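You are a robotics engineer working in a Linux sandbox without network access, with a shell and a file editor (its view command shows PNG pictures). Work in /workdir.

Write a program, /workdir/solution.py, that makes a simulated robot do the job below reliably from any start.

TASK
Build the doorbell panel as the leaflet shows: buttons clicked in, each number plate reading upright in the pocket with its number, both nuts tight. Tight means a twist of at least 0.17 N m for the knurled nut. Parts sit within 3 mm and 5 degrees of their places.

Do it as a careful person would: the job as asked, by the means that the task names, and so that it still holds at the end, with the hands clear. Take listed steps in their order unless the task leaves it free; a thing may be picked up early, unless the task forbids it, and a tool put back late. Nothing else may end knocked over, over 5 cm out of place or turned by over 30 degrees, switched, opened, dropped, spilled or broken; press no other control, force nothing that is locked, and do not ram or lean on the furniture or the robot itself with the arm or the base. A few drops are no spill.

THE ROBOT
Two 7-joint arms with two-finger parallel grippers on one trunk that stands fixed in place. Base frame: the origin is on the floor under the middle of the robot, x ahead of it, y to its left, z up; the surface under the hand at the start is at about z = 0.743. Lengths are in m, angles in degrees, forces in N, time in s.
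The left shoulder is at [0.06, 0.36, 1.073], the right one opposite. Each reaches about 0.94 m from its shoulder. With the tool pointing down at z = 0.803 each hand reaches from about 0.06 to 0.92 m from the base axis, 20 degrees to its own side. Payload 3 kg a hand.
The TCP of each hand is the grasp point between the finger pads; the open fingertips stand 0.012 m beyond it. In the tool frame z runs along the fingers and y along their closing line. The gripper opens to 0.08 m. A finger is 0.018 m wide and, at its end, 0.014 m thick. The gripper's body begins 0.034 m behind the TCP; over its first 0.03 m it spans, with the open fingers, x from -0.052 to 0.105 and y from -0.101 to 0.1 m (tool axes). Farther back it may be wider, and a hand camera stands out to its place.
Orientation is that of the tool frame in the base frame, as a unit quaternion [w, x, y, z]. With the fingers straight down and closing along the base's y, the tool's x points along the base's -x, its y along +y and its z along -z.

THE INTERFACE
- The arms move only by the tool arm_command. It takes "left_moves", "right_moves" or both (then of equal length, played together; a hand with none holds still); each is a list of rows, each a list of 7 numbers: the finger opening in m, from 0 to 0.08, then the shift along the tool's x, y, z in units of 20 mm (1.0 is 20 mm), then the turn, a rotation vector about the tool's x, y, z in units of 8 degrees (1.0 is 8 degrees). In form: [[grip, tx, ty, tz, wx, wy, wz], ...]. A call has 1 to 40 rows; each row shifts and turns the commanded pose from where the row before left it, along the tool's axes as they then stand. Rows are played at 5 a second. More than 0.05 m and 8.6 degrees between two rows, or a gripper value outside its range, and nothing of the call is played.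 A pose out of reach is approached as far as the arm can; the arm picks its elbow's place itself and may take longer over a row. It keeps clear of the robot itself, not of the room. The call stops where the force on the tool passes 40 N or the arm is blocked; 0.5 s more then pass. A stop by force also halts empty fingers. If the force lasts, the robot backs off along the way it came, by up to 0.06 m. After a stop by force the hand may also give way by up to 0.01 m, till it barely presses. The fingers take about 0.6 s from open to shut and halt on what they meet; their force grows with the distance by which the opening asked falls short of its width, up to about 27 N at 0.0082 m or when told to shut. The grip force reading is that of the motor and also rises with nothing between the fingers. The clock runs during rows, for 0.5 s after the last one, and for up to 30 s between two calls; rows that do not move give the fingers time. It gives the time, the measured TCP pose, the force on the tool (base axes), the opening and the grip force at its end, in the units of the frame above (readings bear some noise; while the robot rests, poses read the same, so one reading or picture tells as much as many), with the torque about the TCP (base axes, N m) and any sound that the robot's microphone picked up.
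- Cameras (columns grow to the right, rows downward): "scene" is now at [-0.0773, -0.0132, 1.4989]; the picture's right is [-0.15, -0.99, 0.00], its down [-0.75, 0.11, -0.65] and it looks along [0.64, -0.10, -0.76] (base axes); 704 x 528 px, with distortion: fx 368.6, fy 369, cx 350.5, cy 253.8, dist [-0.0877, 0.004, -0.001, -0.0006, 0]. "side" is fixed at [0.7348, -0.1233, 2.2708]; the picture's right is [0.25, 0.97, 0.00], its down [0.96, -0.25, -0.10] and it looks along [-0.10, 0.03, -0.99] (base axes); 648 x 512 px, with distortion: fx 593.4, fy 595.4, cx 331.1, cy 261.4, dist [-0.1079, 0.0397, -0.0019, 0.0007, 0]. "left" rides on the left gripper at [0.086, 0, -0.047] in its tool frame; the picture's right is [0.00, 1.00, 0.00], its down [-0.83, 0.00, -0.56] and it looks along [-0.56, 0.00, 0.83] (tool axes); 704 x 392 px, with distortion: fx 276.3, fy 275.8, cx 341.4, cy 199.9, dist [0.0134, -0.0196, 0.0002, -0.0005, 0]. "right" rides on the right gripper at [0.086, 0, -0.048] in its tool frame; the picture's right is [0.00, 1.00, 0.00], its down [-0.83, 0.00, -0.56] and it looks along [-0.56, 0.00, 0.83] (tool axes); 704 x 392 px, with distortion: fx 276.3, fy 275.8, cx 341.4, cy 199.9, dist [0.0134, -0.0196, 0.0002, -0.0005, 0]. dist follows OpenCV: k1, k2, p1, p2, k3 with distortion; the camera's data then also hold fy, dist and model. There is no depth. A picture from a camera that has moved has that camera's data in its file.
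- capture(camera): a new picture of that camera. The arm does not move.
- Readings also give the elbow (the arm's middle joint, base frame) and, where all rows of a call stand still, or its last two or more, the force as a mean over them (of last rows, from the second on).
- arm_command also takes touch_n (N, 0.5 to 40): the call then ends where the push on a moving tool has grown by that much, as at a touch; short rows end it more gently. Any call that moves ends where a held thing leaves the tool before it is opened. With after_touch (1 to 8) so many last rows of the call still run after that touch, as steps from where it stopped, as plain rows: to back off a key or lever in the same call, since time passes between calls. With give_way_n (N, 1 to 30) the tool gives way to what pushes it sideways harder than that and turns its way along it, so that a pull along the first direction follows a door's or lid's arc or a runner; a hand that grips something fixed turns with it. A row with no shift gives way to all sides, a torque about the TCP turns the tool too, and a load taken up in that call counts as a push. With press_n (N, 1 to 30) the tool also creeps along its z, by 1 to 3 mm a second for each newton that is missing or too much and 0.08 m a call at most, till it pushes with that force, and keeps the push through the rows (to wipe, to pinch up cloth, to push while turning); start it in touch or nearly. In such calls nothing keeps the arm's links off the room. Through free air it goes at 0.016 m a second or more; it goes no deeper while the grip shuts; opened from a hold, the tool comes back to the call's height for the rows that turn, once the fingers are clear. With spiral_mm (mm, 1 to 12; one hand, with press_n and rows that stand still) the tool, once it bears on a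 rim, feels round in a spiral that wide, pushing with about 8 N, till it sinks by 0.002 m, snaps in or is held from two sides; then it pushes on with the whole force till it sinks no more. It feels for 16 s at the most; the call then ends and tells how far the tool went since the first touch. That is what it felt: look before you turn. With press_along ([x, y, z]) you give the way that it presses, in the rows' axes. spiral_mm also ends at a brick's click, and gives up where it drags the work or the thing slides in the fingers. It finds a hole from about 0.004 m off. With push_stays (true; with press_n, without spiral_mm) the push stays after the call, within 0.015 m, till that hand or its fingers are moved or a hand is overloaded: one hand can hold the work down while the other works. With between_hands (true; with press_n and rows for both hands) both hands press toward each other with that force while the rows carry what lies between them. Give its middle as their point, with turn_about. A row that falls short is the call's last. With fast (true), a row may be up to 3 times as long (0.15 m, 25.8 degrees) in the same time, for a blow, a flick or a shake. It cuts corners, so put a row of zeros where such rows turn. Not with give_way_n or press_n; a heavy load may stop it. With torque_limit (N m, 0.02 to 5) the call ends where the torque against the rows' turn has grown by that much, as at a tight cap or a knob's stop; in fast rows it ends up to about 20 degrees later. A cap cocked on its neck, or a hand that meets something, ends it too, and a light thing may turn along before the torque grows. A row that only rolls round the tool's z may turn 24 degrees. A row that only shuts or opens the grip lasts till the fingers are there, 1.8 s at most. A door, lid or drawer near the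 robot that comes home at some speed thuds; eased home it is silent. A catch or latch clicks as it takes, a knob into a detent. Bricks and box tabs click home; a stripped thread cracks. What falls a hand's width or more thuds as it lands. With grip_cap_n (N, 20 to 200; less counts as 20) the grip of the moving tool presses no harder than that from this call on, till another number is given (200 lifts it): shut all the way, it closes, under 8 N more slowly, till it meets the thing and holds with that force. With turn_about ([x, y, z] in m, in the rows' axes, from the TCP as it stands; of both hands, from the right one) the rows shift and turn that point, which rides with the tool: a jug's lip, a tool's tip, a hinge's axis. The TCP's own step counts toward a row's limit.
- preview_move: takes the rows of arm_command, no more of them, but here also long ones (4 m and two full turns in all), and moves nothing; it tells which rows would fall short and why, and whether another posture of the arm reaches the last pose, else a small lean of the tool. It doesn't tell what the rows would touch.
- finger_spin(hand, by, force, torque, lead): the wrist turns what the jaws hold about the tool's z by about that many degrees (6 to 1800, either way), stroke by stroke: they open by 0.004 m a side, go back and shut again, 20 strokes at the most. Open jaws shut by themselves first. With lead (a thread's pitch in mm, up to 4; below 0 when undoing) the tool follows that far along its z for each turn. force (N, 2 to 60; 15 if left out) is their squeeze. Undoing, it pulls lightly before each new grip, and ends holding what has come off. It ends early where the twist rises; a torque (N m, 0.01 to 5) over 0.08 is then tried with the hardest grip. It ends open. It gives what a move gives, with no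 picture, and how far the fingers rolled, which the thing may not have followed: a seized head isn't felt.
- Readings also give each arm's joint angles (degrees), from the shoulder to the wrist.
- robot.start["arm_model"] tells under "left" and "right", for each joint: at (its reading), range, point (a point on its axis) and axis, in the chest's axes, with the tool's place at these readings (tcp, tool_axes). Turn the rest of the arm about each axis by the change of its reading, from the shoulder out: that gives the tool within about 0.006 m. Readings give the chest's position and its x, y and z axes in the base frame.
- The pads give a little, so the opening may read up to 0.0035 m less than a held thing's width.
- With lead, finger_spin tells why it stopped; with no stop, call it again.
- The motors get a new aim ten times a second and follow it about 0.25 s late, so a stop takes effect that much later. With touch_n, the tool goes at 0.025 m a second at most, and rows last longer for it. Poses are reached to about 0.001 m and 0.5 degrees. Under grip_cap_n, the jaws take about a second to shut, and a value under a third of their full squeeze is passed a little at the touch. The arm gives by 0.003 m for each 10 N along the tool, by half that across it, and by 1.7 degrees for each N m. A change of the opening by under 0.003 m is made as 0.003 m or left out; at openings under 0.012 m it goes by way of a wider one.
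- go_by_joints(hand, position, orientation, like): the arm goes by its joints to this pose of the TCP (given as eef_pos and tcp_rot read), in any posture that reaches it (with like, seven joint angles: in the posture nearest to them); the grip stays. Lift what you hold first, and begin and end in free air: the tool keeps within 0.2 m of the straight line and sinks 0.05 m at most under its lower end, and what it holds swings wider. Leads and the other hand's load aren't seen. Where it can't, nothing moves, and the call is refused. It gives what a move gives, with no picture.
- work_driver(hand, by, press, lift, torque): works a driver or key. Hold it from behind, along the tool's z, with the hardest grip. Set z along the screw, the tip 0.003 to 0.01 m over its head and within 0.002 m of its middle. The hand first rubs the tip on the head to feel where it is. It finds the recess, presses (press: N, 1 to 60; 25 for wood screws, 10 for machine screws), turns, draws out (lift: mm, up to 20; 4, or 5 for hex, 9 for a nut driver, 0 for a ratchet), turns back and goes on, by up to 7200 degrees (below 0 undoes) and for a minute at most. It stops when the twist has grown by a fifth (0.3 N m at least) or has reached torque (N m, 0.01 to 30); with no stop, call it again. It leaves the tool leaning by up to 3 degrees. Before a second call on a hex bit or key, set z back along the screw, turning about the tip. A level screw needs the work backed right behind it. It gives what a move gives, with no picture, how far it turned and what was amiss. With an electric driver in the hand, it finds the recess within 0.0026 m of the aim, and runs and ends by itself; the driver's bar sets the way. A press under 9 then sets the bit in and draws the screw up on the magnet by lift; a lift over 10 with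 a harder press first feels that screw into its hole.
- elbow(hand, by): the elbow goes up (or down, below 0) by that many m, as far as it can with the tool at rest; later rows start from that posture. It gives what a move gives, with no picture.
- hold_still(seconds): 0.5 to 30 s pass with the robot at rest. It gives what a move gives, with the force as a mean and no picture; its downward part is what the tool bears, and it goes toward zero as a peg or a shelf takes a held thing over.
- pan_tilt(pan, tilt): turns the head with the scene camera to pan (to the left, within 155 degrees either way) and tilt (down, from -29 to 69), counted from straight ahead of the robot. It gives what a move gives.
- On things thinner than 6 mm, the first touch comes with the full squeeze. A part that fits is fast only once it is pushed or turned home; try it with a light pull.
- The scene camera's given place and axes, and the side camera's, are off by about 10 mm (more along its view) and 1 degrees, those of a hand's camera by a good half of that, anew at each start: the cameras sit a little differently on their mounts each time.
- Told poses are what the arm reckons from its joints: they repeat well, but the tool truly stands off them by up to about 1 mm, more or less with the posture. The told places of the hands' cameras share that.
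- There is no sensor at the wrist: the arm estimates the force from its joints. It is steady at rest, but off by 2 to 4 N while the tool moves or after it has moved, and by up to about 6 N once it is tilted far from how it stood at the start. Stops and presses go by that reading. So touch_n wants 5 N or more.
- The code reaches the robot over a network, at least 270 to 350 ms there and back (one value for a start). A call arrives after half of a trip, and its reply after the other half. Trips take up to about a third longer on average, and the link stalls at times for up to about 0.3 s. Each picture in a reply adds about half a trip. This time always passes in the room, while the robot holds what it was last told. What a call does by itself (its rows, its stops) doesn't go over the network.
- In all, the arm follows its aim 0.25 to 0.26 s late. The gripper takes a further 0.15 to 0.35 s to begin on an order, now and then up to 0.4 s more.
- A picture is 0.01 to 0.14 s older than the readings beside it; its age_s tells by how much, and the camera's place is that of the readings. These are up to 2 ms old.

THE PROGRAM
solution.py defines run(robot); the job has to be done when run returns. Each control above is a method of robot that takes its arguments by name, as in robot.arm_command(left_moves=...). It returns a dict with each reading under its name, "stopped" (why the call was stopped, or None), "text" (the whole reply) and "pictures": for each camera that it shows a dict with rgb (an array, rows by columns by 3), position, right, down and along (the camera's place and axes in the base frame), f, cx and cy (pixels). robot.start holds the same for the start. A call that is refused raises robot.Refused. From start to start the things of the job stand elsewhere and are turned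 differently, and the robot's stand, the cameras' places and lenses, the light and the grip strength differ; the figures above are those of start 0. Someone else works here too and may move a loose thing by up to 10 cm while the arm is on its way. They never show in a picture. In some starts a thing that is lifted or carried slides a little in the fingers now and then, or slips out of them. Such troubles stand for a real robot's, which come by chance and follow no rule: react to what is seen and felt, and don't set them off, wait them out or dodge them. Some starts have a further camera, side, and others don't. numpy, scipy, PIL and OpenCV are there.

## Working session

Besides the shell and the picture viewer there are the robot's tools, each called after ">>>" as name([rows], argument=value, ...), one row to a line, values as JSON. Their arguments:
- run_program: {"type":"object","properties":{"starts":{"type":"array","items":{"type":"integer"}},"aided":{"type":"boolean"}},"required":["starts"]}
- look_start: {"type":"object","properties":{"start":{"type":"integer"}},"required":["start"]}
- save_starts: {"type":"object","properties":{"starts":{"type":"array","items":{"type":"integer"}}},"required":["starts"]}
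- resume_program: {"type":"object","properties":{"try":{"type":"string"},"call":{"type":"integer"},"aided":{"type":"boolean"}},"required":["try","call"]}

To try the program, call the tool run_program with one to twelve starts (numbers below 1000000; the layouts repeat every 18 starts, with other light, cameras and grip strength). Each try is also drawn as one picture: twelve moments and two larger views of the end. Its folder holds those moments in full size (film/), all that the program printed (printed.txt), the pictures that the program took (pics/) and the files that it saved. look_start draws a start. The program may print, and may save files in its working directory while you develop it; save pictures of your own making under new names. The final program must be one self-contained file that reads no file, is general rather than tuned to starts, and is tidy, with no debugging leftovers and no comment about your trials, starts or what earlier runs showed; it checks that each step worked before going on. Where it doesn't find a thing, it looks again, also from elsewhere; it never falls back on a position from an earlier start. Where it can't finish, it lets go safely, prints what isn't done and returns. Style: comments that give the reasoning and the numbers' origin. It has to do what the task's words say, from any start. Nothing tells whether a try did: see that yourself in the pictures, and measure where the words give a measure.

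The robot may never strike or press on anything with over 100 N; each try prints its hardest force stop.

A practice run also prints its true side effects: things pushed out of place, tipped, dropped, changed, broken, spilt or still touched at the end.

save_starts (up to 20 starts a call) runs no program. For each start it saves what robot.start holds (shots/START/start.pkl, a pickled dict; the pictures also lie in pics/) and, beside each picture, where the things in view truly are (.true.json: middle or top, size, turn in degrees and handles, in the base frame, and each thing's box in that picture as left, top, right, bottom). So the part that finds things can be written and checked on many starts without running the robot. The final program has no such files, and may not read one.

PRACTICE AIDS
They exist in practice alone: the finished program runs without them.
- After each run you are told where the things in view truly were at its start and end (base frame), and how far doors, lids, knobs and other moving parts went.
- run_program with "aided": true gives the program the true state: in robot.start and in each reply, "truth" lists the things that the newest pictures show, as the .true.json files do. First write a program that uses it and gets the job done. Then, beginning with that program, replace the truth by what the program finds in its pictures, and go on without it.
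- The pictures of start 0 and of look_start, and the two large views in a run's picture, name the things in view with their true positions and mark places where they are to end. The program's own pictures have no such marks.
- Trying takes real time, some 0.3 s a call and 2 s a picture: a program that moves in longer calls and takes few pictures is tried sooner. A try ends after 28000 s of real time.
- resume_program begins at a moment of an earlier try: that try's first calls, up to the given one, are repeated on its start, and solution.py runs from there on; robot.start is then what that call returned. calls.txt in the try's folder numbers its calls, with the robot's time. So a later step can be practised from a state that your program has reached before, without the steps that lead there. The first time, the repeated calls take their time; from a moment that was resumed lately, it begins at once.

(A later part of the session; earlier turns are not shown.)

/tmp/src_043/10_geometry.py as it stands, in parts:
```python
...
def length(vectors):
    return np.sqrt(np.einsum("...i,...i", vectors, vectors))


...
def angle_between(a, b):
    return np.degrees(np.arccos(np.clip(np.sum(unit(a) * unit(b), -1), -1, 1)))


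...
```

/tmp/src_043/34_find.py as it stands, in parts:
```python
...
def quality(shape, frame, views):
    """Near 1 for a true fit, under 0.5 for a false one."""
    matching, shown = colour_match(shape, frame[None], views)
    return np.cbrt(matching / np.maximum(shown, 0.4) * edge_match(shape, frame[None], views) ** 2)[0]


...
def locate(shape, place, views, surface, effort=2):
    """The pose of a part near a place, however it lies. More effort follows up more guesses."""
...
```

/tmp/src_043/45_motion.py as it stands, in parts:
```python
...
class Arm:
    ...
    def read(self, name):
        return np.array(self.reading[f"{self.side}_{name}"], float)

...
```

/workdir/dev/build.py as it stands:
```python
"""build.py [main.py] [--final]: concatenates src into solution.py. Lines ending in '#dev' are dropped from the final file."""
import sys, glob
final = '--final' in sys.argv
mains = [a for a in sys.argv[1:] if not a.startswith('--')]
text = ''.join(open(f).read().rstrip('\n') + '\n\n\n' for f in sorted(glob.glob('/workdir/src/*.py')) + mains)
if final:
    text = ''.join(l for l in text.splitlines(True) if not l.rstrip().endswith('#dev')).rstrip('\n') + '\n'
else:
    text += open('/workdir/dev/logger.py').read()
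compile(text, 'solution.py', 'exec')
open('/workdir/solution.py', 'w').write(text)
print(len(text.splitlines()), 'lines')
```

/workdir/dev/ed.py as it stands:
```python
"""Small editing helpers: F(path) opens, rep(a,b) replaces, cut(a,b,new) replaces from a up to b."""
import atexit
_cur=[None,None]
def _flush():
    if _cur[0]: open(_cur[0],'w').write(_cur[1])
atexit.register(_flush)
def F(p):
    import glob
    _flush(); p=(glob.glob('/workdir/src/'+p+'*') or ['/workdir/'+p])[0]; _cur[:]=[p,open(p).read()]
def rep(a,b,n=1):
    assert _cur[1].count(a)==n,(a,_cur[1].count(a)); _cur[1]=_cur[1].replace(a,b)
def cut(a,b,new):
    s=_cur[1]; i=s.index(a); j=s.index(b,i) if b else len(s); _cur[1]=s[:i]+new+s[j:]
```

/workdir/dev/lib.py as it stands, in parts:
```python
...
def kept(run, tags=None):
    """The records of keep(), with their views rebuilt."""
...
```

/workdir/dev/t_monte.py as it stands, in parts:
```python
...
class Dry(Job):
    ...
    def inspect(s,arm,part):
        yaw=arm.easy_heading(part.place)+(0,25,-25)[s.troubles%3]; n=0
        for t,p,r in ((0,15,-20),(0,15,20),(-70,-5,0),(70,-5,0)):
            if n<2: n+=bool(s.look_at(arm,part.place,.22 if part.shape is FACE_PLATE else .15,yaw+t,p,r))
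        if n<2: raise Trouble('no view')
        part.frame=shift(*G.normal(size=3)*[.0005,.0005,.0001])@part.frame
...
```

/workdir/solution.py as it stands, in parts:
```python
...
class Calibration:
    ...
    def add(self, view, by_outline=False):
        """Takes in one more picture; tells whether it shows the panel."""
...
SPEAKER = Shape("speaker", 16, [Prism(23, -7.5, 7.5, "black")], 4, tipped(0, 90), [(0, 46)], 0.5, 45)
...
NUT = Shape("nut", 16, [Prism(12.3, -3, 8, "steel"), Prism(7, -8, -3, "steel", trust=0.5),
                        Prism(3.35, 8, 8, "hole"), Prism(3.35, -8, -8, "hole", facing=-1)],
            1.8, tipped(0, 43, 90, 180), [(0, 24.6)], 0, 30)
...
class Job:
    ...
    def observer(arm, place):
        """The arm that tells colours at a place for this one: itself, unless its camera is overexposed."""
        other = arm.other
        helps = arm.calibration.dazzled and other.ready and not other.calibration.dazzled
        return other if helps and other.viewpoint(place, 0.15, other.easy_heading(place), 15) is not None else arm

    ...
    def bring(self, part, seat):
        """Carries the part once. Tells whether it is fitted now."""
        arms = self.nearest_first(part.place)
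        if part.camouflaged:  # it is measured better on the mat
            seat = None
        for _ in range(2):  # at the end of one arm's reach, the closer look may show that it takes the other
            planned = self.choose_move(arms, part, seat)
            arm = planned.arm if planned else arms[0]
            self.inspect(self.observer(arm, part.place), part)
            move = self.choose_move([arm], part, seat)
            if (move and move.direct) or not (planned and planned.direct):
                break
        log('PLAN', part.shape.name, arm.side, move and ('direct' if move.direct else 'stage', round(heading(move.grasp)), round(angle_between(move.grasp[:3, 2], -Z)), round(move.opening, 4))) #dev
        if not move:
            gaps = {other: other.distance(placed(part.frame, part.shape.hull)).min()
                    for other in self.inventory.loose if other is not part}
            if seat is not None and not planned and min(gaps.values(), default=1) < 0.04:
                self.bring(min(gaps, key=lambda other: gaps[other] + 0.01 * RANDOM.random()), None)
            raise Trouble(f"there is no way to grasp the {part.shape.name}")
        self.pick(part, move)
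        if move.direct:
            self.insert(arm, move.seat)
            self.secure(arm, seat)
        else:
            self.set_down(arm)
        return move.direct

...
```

>>> run_program(starts=[611,612,613,614], aided=true)

```text
start 611: the program ran to its end; ended at 3275 s after 1354 calls; force stops 0; side effects: none; picture: runs/045_start611/film.png
truly, at the start (base frame, m): round speaker middle [0.575, -0.484, 0.753], turned -30.0 degrees; number plate middle [0.462, -0.386, 0.762], turned 97.0 degrees; number plate middle [0.703, -0.421, 0.761], turned -66.0 degrees; number plate middle [0.717, -0.337, 0.762], turned 132.0 degrees; number plate middle [0.54, -0.214, 0.762], turned 123.0 degrees; number plate middle [0.641, -0.335, 0.762], turned 18.0 degrees; number plate middle [0.723, -0.22, 0.762], turned -145.0 degrees; number plate middle [0.478, -0.285, 0.762], turned 102.0 degrees; number plate middle [0.629, -0.208, 0.762], turned 61.0 degrees; face plate middle [0.484, 0.29, 0.766], turned -87.0 degrees; bell button middle [0.635, 0.382, 0.763], turned 34.0 degrees; bell button middle [0.686, 0.428, 0.763], turned 2.0 degrees; bell button middle [0.704, 0.307, 0.763], turned 97.0 degrees; bell button middle [0.675, 0.479, 0.754], turned 57.0 degrees; bell button middle [0.655, 0.439, 0.763], turned -157.0 degrees; bell button middle [0.593, 0.386, 0.763], turned -33.0 degrees
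truly, at the end (base frame, m): round speaker middle [0.636, 0.078, 0.786], turned 19.0 degrees; number plate middle [0.658, -0.001, 0.786], turned -87.0 degrees; number plate middle [0.622, -0.003, 0.786], turned -87.0 degrees; number plate middle [0.585, -0.004, 0.786], turned -88.0 degrees; number plate middle [0.549, -0.006, 0.786], turned -87.0 degrees; number plate middle [0.663, -0.093, 0.786], turned -87.0 degrees; number plate middle [0.626, -0.095, 0.786], turned -87.0 degrees; number plate middle [0.591, -0.097, 0.786], turned -87.0 degrees; number plate middle [0.554, -0.099, 0.786], turned -87.0 degrees; face plate middle [0.605, -0.011, 0.796], turned -87.0 degrees; bell button middle [0.66, -0.056, 0.788], turned -7.0 degrees; bell button middle [0.588, -0.059, 0.788], turned -48.0 degrees; bell button middle [0.584, 0.034, 0.788], turned 70.0 degrees; bell button middle [0.552, -0.061, 0.788], turned -3.0 degrees; bell button middle [0.624, -0.058, 0.788], turned 155.0 degrees; bell button middle [0.548, 0.032, 0.788], turned -56.0 degrees
Trying again: the nut has been moved.
Trying again: the nut isn't seen where it was.
Trying again: the nut isn't seen where it was.
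Trying again: the nut isn't seen where it was.
Trying again: the nut isn't seen where it was.
Trying again: the nut isn't seen where it was.
Trying again: the nut isn't seen where it was.
Trying again: the nut isn't seen where it was.
Trying again: the nut isn't seen where it was.
Trying again: the nut isn't seen where it was.
Trying again: the nut isn't seen where it was.
Trying again: the nut isn't seen where it was.
Stopped: the nut is nowhere to be seen. Not fitted: nut.
real 5256 cpu 371 sim 3275 calls 1354

start 612: the program ran to its end; ended at 3090 s after 1262 calls; force stops 0; side effects: none; picture: runs/045_start612/film.png
truly, at the start (base frame, m): round speaker middle [0.489, -0.295, 0.76], turned -134.0 degrees; number plate middle [0.395, -0.563, 0.751], turned -67.0 degrees; number plate middle [0.409, -0.373, 0.76], turned -95.0 degrees; number plate middle [0.451, -0.557, 0.751], turned -74.0 degrees; number plate middle [0.666, -0.566, 0.751], turned -9.0 degrees; number plate middle [0.696, -0.455, 0.76], turned -87.0 degrees; number plate middle [0.699, -0.355, 0.76], turned -75.0 degrees; number plate middle [0.64, -0.423, 0.76], turned 148.0 degrees; number plate middle [0.581, -0.542, 0.754], turned -152.0 degrees; face plate middle [0.518, 0.21, 0.764], turned 80.0 degrees; bell button middle [0.697, 0.304, 0.761], turned -75.0 degrees; bell button middle [0.65, 0.296, 0.761], turned 7.0 degrees; bell button middle [0.785, 0.362, 0.752], turned -61.0 degrees; bell button middle [0.702, 0.161, 0.761], turned 59.0 degrees; bell button middle [0.752, 0.309, 0.761], turned -18.0 degrees; bell button middle [0.734, 0.237, 0.761], turned 136.0 degrees
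truly, at the end (base frame, m): round speaker middle [0.656, -0.026, 0.784], turned -123.0 degrees; number plate middle [0.667, -0.107, 0.784], turned -95.0 degrees; number plate middle [0.632, -0.104, 0.784], turned -95.0 degrees; number plate middle [0.596, -0.101, 0.784], turned -95.0 degrees; number plate middle [0.559, -0.098, 0.784], turned -95.0 degrees; number plate middle [0.659, -0.2, 0.784], turned -95.0 degrees; number plate middle [0.623, -0.196, 0.784], turned -95.0 degrees; number plate middle [0.587, -0.194, 0.784], turned -95.0 degrees; number plate middle [0.551, -0.19, 0.784], turned -95.0 degrees; face plate middle [0.613, -0.111, 0.794], turned -95.0 degrees; bell button middle [0.662, -0.162, 0.785], turned -73.0 degrees; bell button middle [0.563, -0.06, 0.785], turned -26.0 degrees; bell button middle [0.59, -0.156, 0.785], turned -105.0 degrees; bell button middle [0.67, -0.07, 0.785], turned 26.0 degrees; bell button middle [0.626, -0.159, 0.785], turned -65.0 degrees; bell button middle [0.634, -0.066, 0.785], turned -168.0 degrees
Trying again: the button has been moved.
Trying again: the button isn't seen where it was.
Trying again: the face plate doesn't sit in its place.
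Trying again: the nut isn't seen where it was.
Trying again: the nut isn't seen where it was.
Trying again: the nut isn't seen where it was.
Trying again: the nut isn't seen where it was.
Trying again: the nut isn't seen where it was.
Trying again: the nut isn't seen where it was.
Trying again: the nut isn't seen where it was.
Trying again: the nut isn't seen where it was.
Stopped: the nut is nowhere to be seen. Not fitted: nut.
real 4864 cpu 325 sim 3090 calls 1262

start 613: the program ran to its end; ended at 1964 s after 775 calls; force stops 0; side effects: none; picture: runs/045_start613/film.png
truly, at the start (base frame, m): round speaker middle [0.5, -0.307, 0.767], turned -8.0 degrees; number plate middle [0.785, -0.395, 0.767], turned 63.0 degrees; number plate middle [0.66, -0.262, 0.767], turned 102.0 degrees; number plate middle [0.754, -0.234, 0.767], turned 179.0 degrees; number plate middle [0.566, -0.201, 0.767], turned 13.0 degrees; number plate middle [0.588, -0.309, 0.767], turned -110.0 degrees; number plate middle [0.707, -0.362, 0.767], turned -91.0 degrees; number plate middle [0.508, -0.416, 0.767], turned 115.0 degrees; number plate middle [0.653, -0.361, 0.767], turned 14.0 degrees; face plate middle [0.501, 0.293, 0.771], turned -84.0 degrees; bell button middle [0.706, 0.423, 0.768], turned 146.0 degrees; bell button middle [0.713, 0.353, 0.768], turned -19.0 degrees; bell button middle [0.732, 0.472, 0.758], turned -54.0 degrees; bell button middle [0.709, 0.311, 0.768], turned 99.0 degrees; bell button middle [0.616, 0.329, 0.768], turned -10.0 degrees; bell button middle [0.667, 0.44, 0.768], turned 67.0 degrees
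truly, at the end (base frame, m): round speaker middle [0.664, 0.089, 0.791], turned 19.0 degrees; number plate middle [0.691, 0.012, 0.791], turned -84.0 degrees; number plate middle [0.654, 0.008, 0.791], turned -84.0 degrees; number plate middle [0.619, 0.005, 0.791], turned -84.0 degrees; number plate middle [0.583, 0.0, 0.791], turned -84.0 degrees; number plate middle [0.7, -0.081, 0.791], turned -84.0 degrees; number plate middle [0.664, -0.084, 0.791], turned -84.0 degrees; number plate middle [0.629, -0.088, 0.791], turned -84.0 degrees; number plate middle [0.593, -0.092, 0.791], turned -83.0 degrees; face plate middle [0.638, -0.002, 0.801], turned -84.0 degrees; bell button middle [0.66, -0.046, 0.792], turned -82.0 degrees; bell button middle [0.696, -0.043, 0.792], turned -51.0 degrees; bell button middle [0.588, -0.054, 0.792], turned 93.0 degrees; bell button middle [0.579, 0.038, 0.792], turned 36.0 degrees; bell button middle [0.614, 0.042, 0.792], turned -37.0 degrees; bell button middle [0.624, -0.05, 0.792], turned 19.0 degrees
Trying again: the button slipped out of the fingers.
Trying again: the button slipped out of the fingers.
Trying again: the face plate slipped out of the fingers.
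Trying again: the nut slipped out of the fingers.
Trying again: the fingers met something on their way to the nut.
real 3636 cpu 123 sim 1964 calls 775

start 614: the program ran to its end; ended at 1638 s after 641 calls; force stops 0; side effects: none; picture: runs/045_start614/film.png
truly, at the start (base frame, m): round speaker middle [0.435, -0.186, 0.766], turned -7.0 degrees; number plate middle [0.652, -0.406, 0.757], turned 76.0 degrees; number plate middle [0.526, -0.372, 0.764], turned 46.0 degrees; number plate middle [0.719, -0.18, 0.766], turned 21.0 degrees; number plate middle [0.554, -0.168, 0.766], turned -89.0 degrees; number plate middle [0.709, -0.371, 0.761], turned -122.0 degrees; number plate middle [0.513, -0.254, 0.766], turned -105.0 degrees; number plate middle [0.465, -0.427, 0.757], turned 92.0 degrees; number plate middle [0.604, -0.232, 0.766], turned -134.0 degrees; face plate middle [0.464, 0.349, 0.77], turned -85.0 degrees; bell button middle [0.681, 0.428, 0.767], turned -20.0 degrees; bell button middle [0.677, 0.483, 0.767], turned -104.0 degrees; bell button middle [0.699, 0.275, 0.767], turned 48.0 degrees; bell button middle [0.518, 0.525, 0.758], turned 91.0 degrees; bell button middle [0.56, 0.438, 0.767], turned 18.0 degrees; bell button middle [0.63, 0.497, 0.767], turned -35.0 degrees
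truly, at the end (base frame, m): round speaker middle [0.624, 0.143, 0.79], turned -4.0 degrees; number plate middle [0.649, 0.065, 0.79], turned -85.0 degrees; number plate middle [0.613, 0.061, 0.79], turned -85.0 degrees; number plate middle [0.577, 0.059, 0.79], turned -85.0 degrees; number plate middle [0.54, 0.055, 0.79], turned -85.0 degrees; number plate middle [0.657, -0.028, 0.79], turned -85.0 degrees; number plate middle [0.621, -0.031, 0.79], turned -85.0 degrees; number plate middle [0.585, -0.034, 0.79], turned -85.0 degrees; number plate middle [0.549, -0.037, 0.79], turned -85.0 degrees; face plate middle [0.596, 0.052, 0.8], turned -85.0 degrees; bell button middle [0.653, 0.01, 0.791], turned -50.0 degrees; bell button middle [0.546, 0.0, 0.791], turned -159.0 degrees; bell button middle [0.609, 0.099, 0.791], turned 104.0 degrees; bell button middle [0.582, 0.004, 0.791], turned -5.0 degrees; bell button middle [0.538, 0.093, 0.791], turned -18.0 degrees; bell button middle [0.617, 0.007, 0.791], turned -76.0 degrees
Trying again: the plate 1 isn't seen where it was.
real 3066 cpu 81 sim 1638 calls 641
```

```bash
cd /workdir; for s in 611 612; do echo == $s; grep "calibrated" runs/045_start$s/trace.txt | sed 's/\[ *[-0-9][^]]*\] \[/[/2' | cut -c1-200; grep "find nut" runs/045_start$s/trace.txt | head -6; sed -n '/=== STEP 18/,$p' runs/045_start$s/trace.txt | grep "inspect nut\|last look\|TROUBLE\|STEP\|PLAN" | cut -c1-110 | head -32; done
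```

```text
== 611
[40 83s] calibrated right 17 [ 3.634   0.5665 -5.281   0.053  -0.1681 -3.8273  3.5625 -2.2813  5.2999 10.7387 -1.1065  2.9623] [ 0.0389 -0.0513] True
[65 134s] calibrated left 12 [  0.3319  -0.2946   0.3214   0.3395   0.1997   0.8906   6.3789   4.0796 -12.0004  -6.038   -1.7634  -1.4661] [ 0.0292 -0.07  ] False
[95 185s]   find nut [253. -71. -22.] tilt 0 q 0.85 need 2 free True
[95 185s]   find nut [389.   0. -22.] tilt 0 q 0.74 need 1 free True
[643 1629s]   find nut [358.  54. -22.] tilt 0 q 0.72 need 1 free True
[643 1629s]   find nut [426. -65. -31.] tilt 0 q 0.20 need 0 free True
[643 1629s]   find nut [ 282. -138.  -22.] tilt 0 q 0.08 need 0 free True
[643 1629s]   find nut [ 280. -121.  -22.] tilt 0 q 0.06 need 0 free True
[536 1158s] === STEP 18 nut
[540 1165s] inspect nut 2 [261.2 -70.1 -20.8] tilt 62 q 0.68 [(1.0, 43), (0.83, 0), (0.87, 43), (1.04, 62)]
[542 1169s] inspect nut 3 [258.7 -71.9 -19.3] tilt 43 q 0.54 [(0.84, 43), (0.73, 43), (0.89, 43), (0.66, 0), (
[544 1175s] inspect nut 4 [256.7 -70.3 -21.4] tilt 26 q 0.63 [(0.86, 43), (0.87, 43), (0.72, 43), (0.75, 90), 
[548 1186s] inspect nut 2 [259.2 -70.5 -19.4] tilt 43 q 0.53 [(0.89, 43), (0.78, 43), (0.74, 0), (0.85, 55)]
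[550 1190s] inspect nut 3 [258.7 -72.  -19.4] tilt 43 q 0.47 [(0.74, 43), (0.8, 43), (0.62, 90), (0.62, 0), (0
[552 1197s] inspect nut 4 [253.2 -71.1 -22. ] tilt 0 q 0.66 [(0.82, 43), (0.86, 43), (0.82, 43), (0.66, 90), (
[552 1197s] PLAN nut right ('direct', 15, 0, np.float64(0.0386))
[555 1205s] last look edge 0.76 colour 0.47
[608 1510s] === STEP 19 nut
[613 1525s] inspect nut 2 [388.9  -0.4 -21.9] tilt 0 q 0.44 [(0.57, 180), (0.88, 0), (0.62, 90), (0.81, 0)]
[615 1531s] inspect nut 3 [389.1  -0.2 -21.9] tilt 0 q 0.43 [(0.69, 90), (0.63, 43), (0.54, 180), (0.88, 0), (
[617 1538s] inspect nut 4 [391.9  -0.2 -20.6] tilt 66 q 0.46 [(0.62, 90), (0.57, 43), (0.55, 180), (0.52, 90),
[621 1558s] inspect nut 2 [396.4   1.2 -21.7] tilt 180 q 0.30 [(0.56, 90), (0.6, 180), (0.34, 0), (0.59, 180)]
[623 1564s] inspect nut 3 [393.4   0.2 -17.6] tilt 90 q 0.38 [(0.63, 90), (0.4, 90), (0.34, 43), (0.37, 43), (
[625 1570s] inspect nut 4 [391.8   0.4 -21.7] tilt 60 q 0.46 [(0.63, 90), (0.51, 90), (0.57, 43), (0.51, 90), 
[625 1570s] PLAN nut right ('stage', 96, 39, np.float64(0.0386))
[628 1582s] last look edge 0.04 colour -0.34
[628 1582s] TROUBLE the nut has been moved
[634 1604s] inspect nut 2 [387.4   0.8 -19.4] tilt 43 q -0.04 [(0.0, 43), (-0.06, 90), (-0.06, 90), (-0.06, 55
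[634 1604s] TROUBLE the nut isn't seen where it was
[650 1647s] inspect nut 2 [360.9  54.8 -17.7] tilt 90 q 0.41 [(0.68, 90), (0.57, 180), (0.41, 90), (0.69, 85)]
[657 1660s] inspect nut 3 [361.4  54.6 -17.7] tilt 90 q 0.39 [(0.63, 90), (0.63, 90), (0.53, 43), (0.53, 180),
[664 1675s] inspect nut 4 [360.7  54.7 -17.7] tilt 90 q 0.37 [(0.6, 90), (0.52, 43), (0.43, 90), (0.51, 90), (
[664 1675s] TROUBLE the nut isn't seen where it was
[678 1723s] inspect nut 2 [360.8  55.  -19.9] tilt 47 q 0.35 [(0.43, 43), (0.37, 0), (0.34, 43), (0.52, 47)]
[685 1739s] inspect nut 3 [361.5  54.4 -17.7] tilt 90 q 0.36 [(0.59, 90), (0.56, 43), (0.56, 43), (0.53, 90), 
[692 1754s] inspect nut 4 [359.7  54.4 -20.7] tilt 30 q 0.35 [(0.39, 90), (0.39, 180), (0.34, 43), (0.44, 43),
[692 1754s] TROUBLE the nut isn't seen where it was
[735 1845s] inspect nut 2 [356.4  53.7 -19.4] tilt 43 q 0.39 [(0.57, 43), (0.63, 43), (0.56, 90), (0.6, 49)]
[737 1852s] inspect nut 3 [360.9  54.1 -17.7] tilt 90 q 0.40 [(0.64, 90), (0.64, 90), (0.6, 43), (0.6, 43), (0
[739 1858s] inspect nut 4 [360.1  55.  -21.8] tilt 58 q 0.45 [(0.48, 180), (0.57, 90), (0.4, 0), (0.59, 43), (
== 612
[28 53s] calibrated right 9 [13.873  15.5391 -0.3733 -0.3573 -0.1259 18.6599  6.2499  3.2292 -5.9132 -7.7573 -6.7335 -4.2995] [ 0.0193 -0.0523] True
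[53 101s] calibrated left 12 [ 0.2358  0.2423  0.2629  0.625  -0.2092  0.5698 -4.5766 -2.0571  6.1714  5.0545  0.7355  4.5995] [ 0.0179 -0.0523] False
[83 154s]   find nut [207. -13. -22.] tilt 0 q 0.78 need 2 free True
[83 154s]   find nut [343. -41. -22.] tilt 0 q 0.76 need 1 free True
[759 1810s]   find nut [343. -41. -22.] tilt 0 q 0.59 need 1 free True
[759 1810s]   find nut [357. 123. -17.] tilt 131 q 0.02 need 0 free True
[759 1810s]   find nut [290. 128. -28.] tilt 43 q -0.05 need 0 free True
[759 1810s]   find nut [ 119. -221.  -20.] tilt 28 q -0.10 need 0 free True
[696 1527s] === STEP 18 nut
[700 1533s] inspect nut 2 [210.7  -7.5 -19.4] tilt 43 q 0.54 [(0.85, 43), (0.89, 43), (0.82, 180), (0.88, 59)]
[702 1540s] inspect nut 3 [211.3  -8.5 -19.3] tilt 43 q 0.44 [(0.74, 43), (0.67, 43), (0.63, 90), (0.6, 0), (0
[704 1548s] inspect nut 4 [207.2 -12.9 -22. ] tilt 0 q 0.67 [(0.76, 43), (0.66, 90), (0.61, 43), (1.1, 0), (0.
[704 1548s] PLAN nut right ('direct', 54, 0, np.float64(0.0386))
[709 1559s] last look edge 0.80 colour 0.53
[742 1759s] === STEP 19 nut
[747 1774s] inspect nut 2 [343.5 -41.  -21.9] tilt 0 q 0.41 [(0.55, 90), (0.49, 43), (0.88, 0), (0.82, 1)]
[749 1782s] inspect nut 3 [343.  -41.4 -20.7] tilt 67 q 0.40 [(0.52, 43), (0.52, 90), (0.53, 90), (0.51, 90), 
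[751 1791s] inspect nut 4 [345.6 -41.3 -21.5] tilt 66 q 0.43 [(0.55, 90), (0.52, 90), (0.54, 43), (0.51, 90), 
[751 1791s] TROUBLE the nut isn't seen where it was
[763 1824s] inspect nut 2 [343.6 -40.9 -22. ] tilt 0 q 0.43 [(0.61, 90), (0.88, 0), (0.61, 90), (0.83, 1)]
[765 1832s] inspect nut 3 [345.6 -41.4 -20.3] tilt 77 q 0.38 [(0.51, 43), (0.51, 90), (0.53, 90), (0.5, 90), (
[767 1840s] inspect nut 4 [344.  -40.8 -21.5] tilt 4 q 0.50 [(0.58, 43), (0.58, 90), (0.53, 90), (0.58, 90), (
[771 1861s] inspect nut 2 [339.6 -42.2 -17.7] tilt 90 q 0.39 [(0.57, 43), (0.64, 90), (0.55, 180), (0.6, 84)]
[773 1868s] inspect nut 3 [344.6 -40.4 -21. ] tilt 82 q 0.41 [(0.54, 43), (0.54, 43), (0.5, 90), (0.54, 90), (
[775 1876s] inspect nut 4 [345.7 -40.7 -21.7] tilt 48 q 0.42 [(0.58, 43), (0.58, 90), (0.51, 180), (0.41, 0), 
[775 1876s] TROUBLE the nut isn't seen where it was
[789 1919s] inspect nut 2 [345.9 -41.  -19.5] tilt 43 q 0.33 [(0.57, 43), (0.57, 90), (0.52, 90), (0.54, 29)]
[791 1925s] inspect nut 3 [343.1 -41.  -21.8] tilt 0 q 0.41 [(0.59, 90), (0.5, 180), (0.56, 43), (0.88, 0), (0
[793 1934s] inspect nut 4 [344.5 -40.3 -18.3] tilt 90 q 0.38 [(0.57, 43), (0.58, 43), (0.62, 90), (0.59, 90), 
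[793 1934s] TROUBLE the nut isn't seen where it was
[804 1961s] inspect nut 2 [182.  310.2 -25.6] tilt 98 q 0.34 [(0.63, 90), (0.59, 43), (0.44, 43), (0.67, 98)]
[806 1968s] inspect nut 3 [178.3 313.4 -28.3] tilt 43 q 0.32 [(0.72, 43), (0.75, 0), (0.76, 43), (0.76, 43), (
[813 1988s] inspect nut 4 [178.4 310.7 -30.8] tilt 0 q 0.31 [(0.74, 43), (0.77, 0), (0.72, 43), (0.72, 43), (0
[813 1988s] TROUBLE the nut isn't seen where it was
[850 2079s] inspect nut 2 [343.5 -40.8 -21.9] tilt 0 q 0.48 [(0.88, 0), (0.47, 43), (0.55, 90), (0.83, 1)]
[852 2086s] inspect nut 3 [343.3 -40.9 -21.9] tilt 0 q 0.46 [(0.53, 43), (0.55, 43), (0.51, 90), (0.88, 0), (0
[854 2094s] inspect nut 4 [345.8 -40.2 -21.7] tilt 52 q 0.44 [(0.58, 43), (0.52, 90), (0.5, 180), (0.52, 43), 
[854 2094s] TROUBLE the nut isn't seen where it was
[873 2144s] inspect nut 2 [343.  -41.2 -21.9] tilt 0 q 0.27 [(0.85, 0), (0.39, 180), (0.56, 90), (0.78, 0)]
[875 2150s] inspect nut 3 [343.1 -41.2 -21.9] tilt 0 q 0.43 [(0.89, 0), (0.53, 43), (0.53, 90), (0.51, 90), (0
```

```bash
cd /workdir && cat > /tmp/n5.py <<'E'
exec(open('/workdir/dev/lib.py').read())
import copy
res={}
for run in sys.argv[1:]:
    for r in kept(run,['inspect']):
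        if r['name'] not in ('nut','speaker') or angle_between(r['frame'][:3,2],Z)>1 or len(r['views'])<2: continue
        s=r['shape']
        if quality(s,r['frame'],r['views'])<.6: continue
        for level in (205,260):
            vs=[]
            for v in r['views'][:2]:
                w=copy.copy(v); w.__dict__.pop('label_map',None); w._slopes=None
                g=v.rgb.astype(float); mat=np.median(g[v.label_map==1][:,1])
                w.rgb=np.clip(g*level/mat,0,254).astype(np.uint8); vs.append(w)
            f=locate(s,r['frame'][:3,3],vs,ground_height,2)
            res.setdefault((s.name,level),[]).append('%.0f/%.0f/%.2f'%(length(f[:3,3]-r['frame'][:3,3])*1000,angle_between(f[:3,2],Z),quality(s,f,vs)))
for k,v in res.items(): print(k,' '.join(v))
E
(OMP_NUM_THREADS=1 timeout 150 python3 /tmp/n5.py 043_start600 043_start601 043_start603 043_start605 > /tmp/o1.txt &
OMP_NUM_THREADS=1 timeout 150 python3 /tmp/n5.py 043_start606 043_start608 044_start616 044_start617 > /tmp/o2.txt; wait); cat /tmp/o1.txt /tmp/o2.txt
```

```text
('speaker', 205) 1/0/0.71 1/0/0.72 1/0/0.65 0/0/0.74 0/0/0.88 0/0/0.82 0/0/0.93
('speaker', 260) 1/0/0.73 1/0/0.71 1/0/0.66 0/0/0.72 0/0/0.89 0/0/0.82 0/0/0.93
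('nut', 205) 0/0/0.92 0/0/0.82 0/0/0.79 0/0/0.97 0/0/0.87 0/0/0.86 0/0/0.78 0/0/0.80 0/0/0.83
('nut', 260) 0/0/0.87 2/10/0.77 0/0/0.71 0/0/0.97 0/0/0.86 1/0/0.75 0/0/0.78 0/0/0.80 0/0/0.73
('speaker', 205) 0/0/0.71 0/0/0.81 0/0/0.70 0/0/0.72 0/0/0.77 0/0/0.83
('speaker', 260) 1/0/0.77 0/0/0.81 0/0/0.71 0/0/0.69 0/0/0.77 0/0/0.82
('nut', 205) 0/0/0.94 0/0/0.88 0/0/0.75 0/0/0.91 0/0/0.89 1/0/0.81 0/0/0.88 1/0/0.85 0/0/0.98 0/0/0.98
('nut', 260) 0/0/0.92 0/0/0.80 0/0/0.76 1/0/0.88 0/0/0.86 1/0/0.66 0/0/0.80 2/12/0.80 0/0/0.95 0/0/0.98
```

```bash
cd /workdir && cat > /tmp/e.py <<'E'
exec(open('/workdir/dev/ed.py').read())
F('60')
rep('''            self.inspect(self.observer(arm, part.place), part)
''','''            dark = part.shape in (SPEAKER, NUT)  # even an overexposed camera shows these well
            self.inspect(arm if dark else self.observer(arm, part.place), part)
''')
E
python3 /tmp/e.py && rm -f tmp/gain.json && python3 dev/build.py && OMP_NUM_THREADS=1 python3 dev/t_monte.py 1 1 | tail -2 && python3 dev/build.py --final && python3 -m py_compile solution.py && awk 'length>120{print FILENAME": "FNR": "length}' solution.py; grep -n "#dev\|log(\|keep(\|chaos\|pickle\|open(\|truth\|checkpoint\|resume" solution.py | grep -v "np.log(" ; python3 - <<'E'
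import ast,builtins,collections
src=open('/workdir/solution.py').read(); t=ast.parse(src)
stored=set(dir(builtins)); loaded=collections.Counter(); attrs=collections.Counter(); defs=[]
for n in ast.walk(t):
    if isinstance(n,ast.Name):
        if isinstance(n.ctx,ast.Load): loaded[n.id]+=1
        else: stored.add(n.id)
    elif isinstance(n,(ast.FunctionDef,ast.ClassDef)): stored.add(n.name); defs.append(n.name)
    elif isinstance(n,ast.arg): stored.add(n.arg)
    elif isinstance(n,ast.alias): stored.add((n.asname or n.name).split('.')[0])
    elif isinstance(n,ast.ExceptHandler) and n.name: stored.add(n.name)
    elif isinstance(n,ast.Attribute): attrs[n.attr]+=1
print('undefined',[k for k in loaded if k not in stored])
print('unused',[k for k in stored-set(dir(builtins)) if not loaded[k] and not attrs[k] and not k.startswith('_')])
E
grep -n -i "start [0-9]\|trial\b\|earlier run\|practice" solution.py; cp solution.py /tmp/final_candidate.py; md5sum solution.py
```

```text
2508 lines
1 [-0.05 -0.46] yaw 7 cpu 27   arms 2, setup events 0
2353 lines
undefined []
unused ['run']
8ef3d1cee9df45cc52197229a8a920eb  solution.py
```

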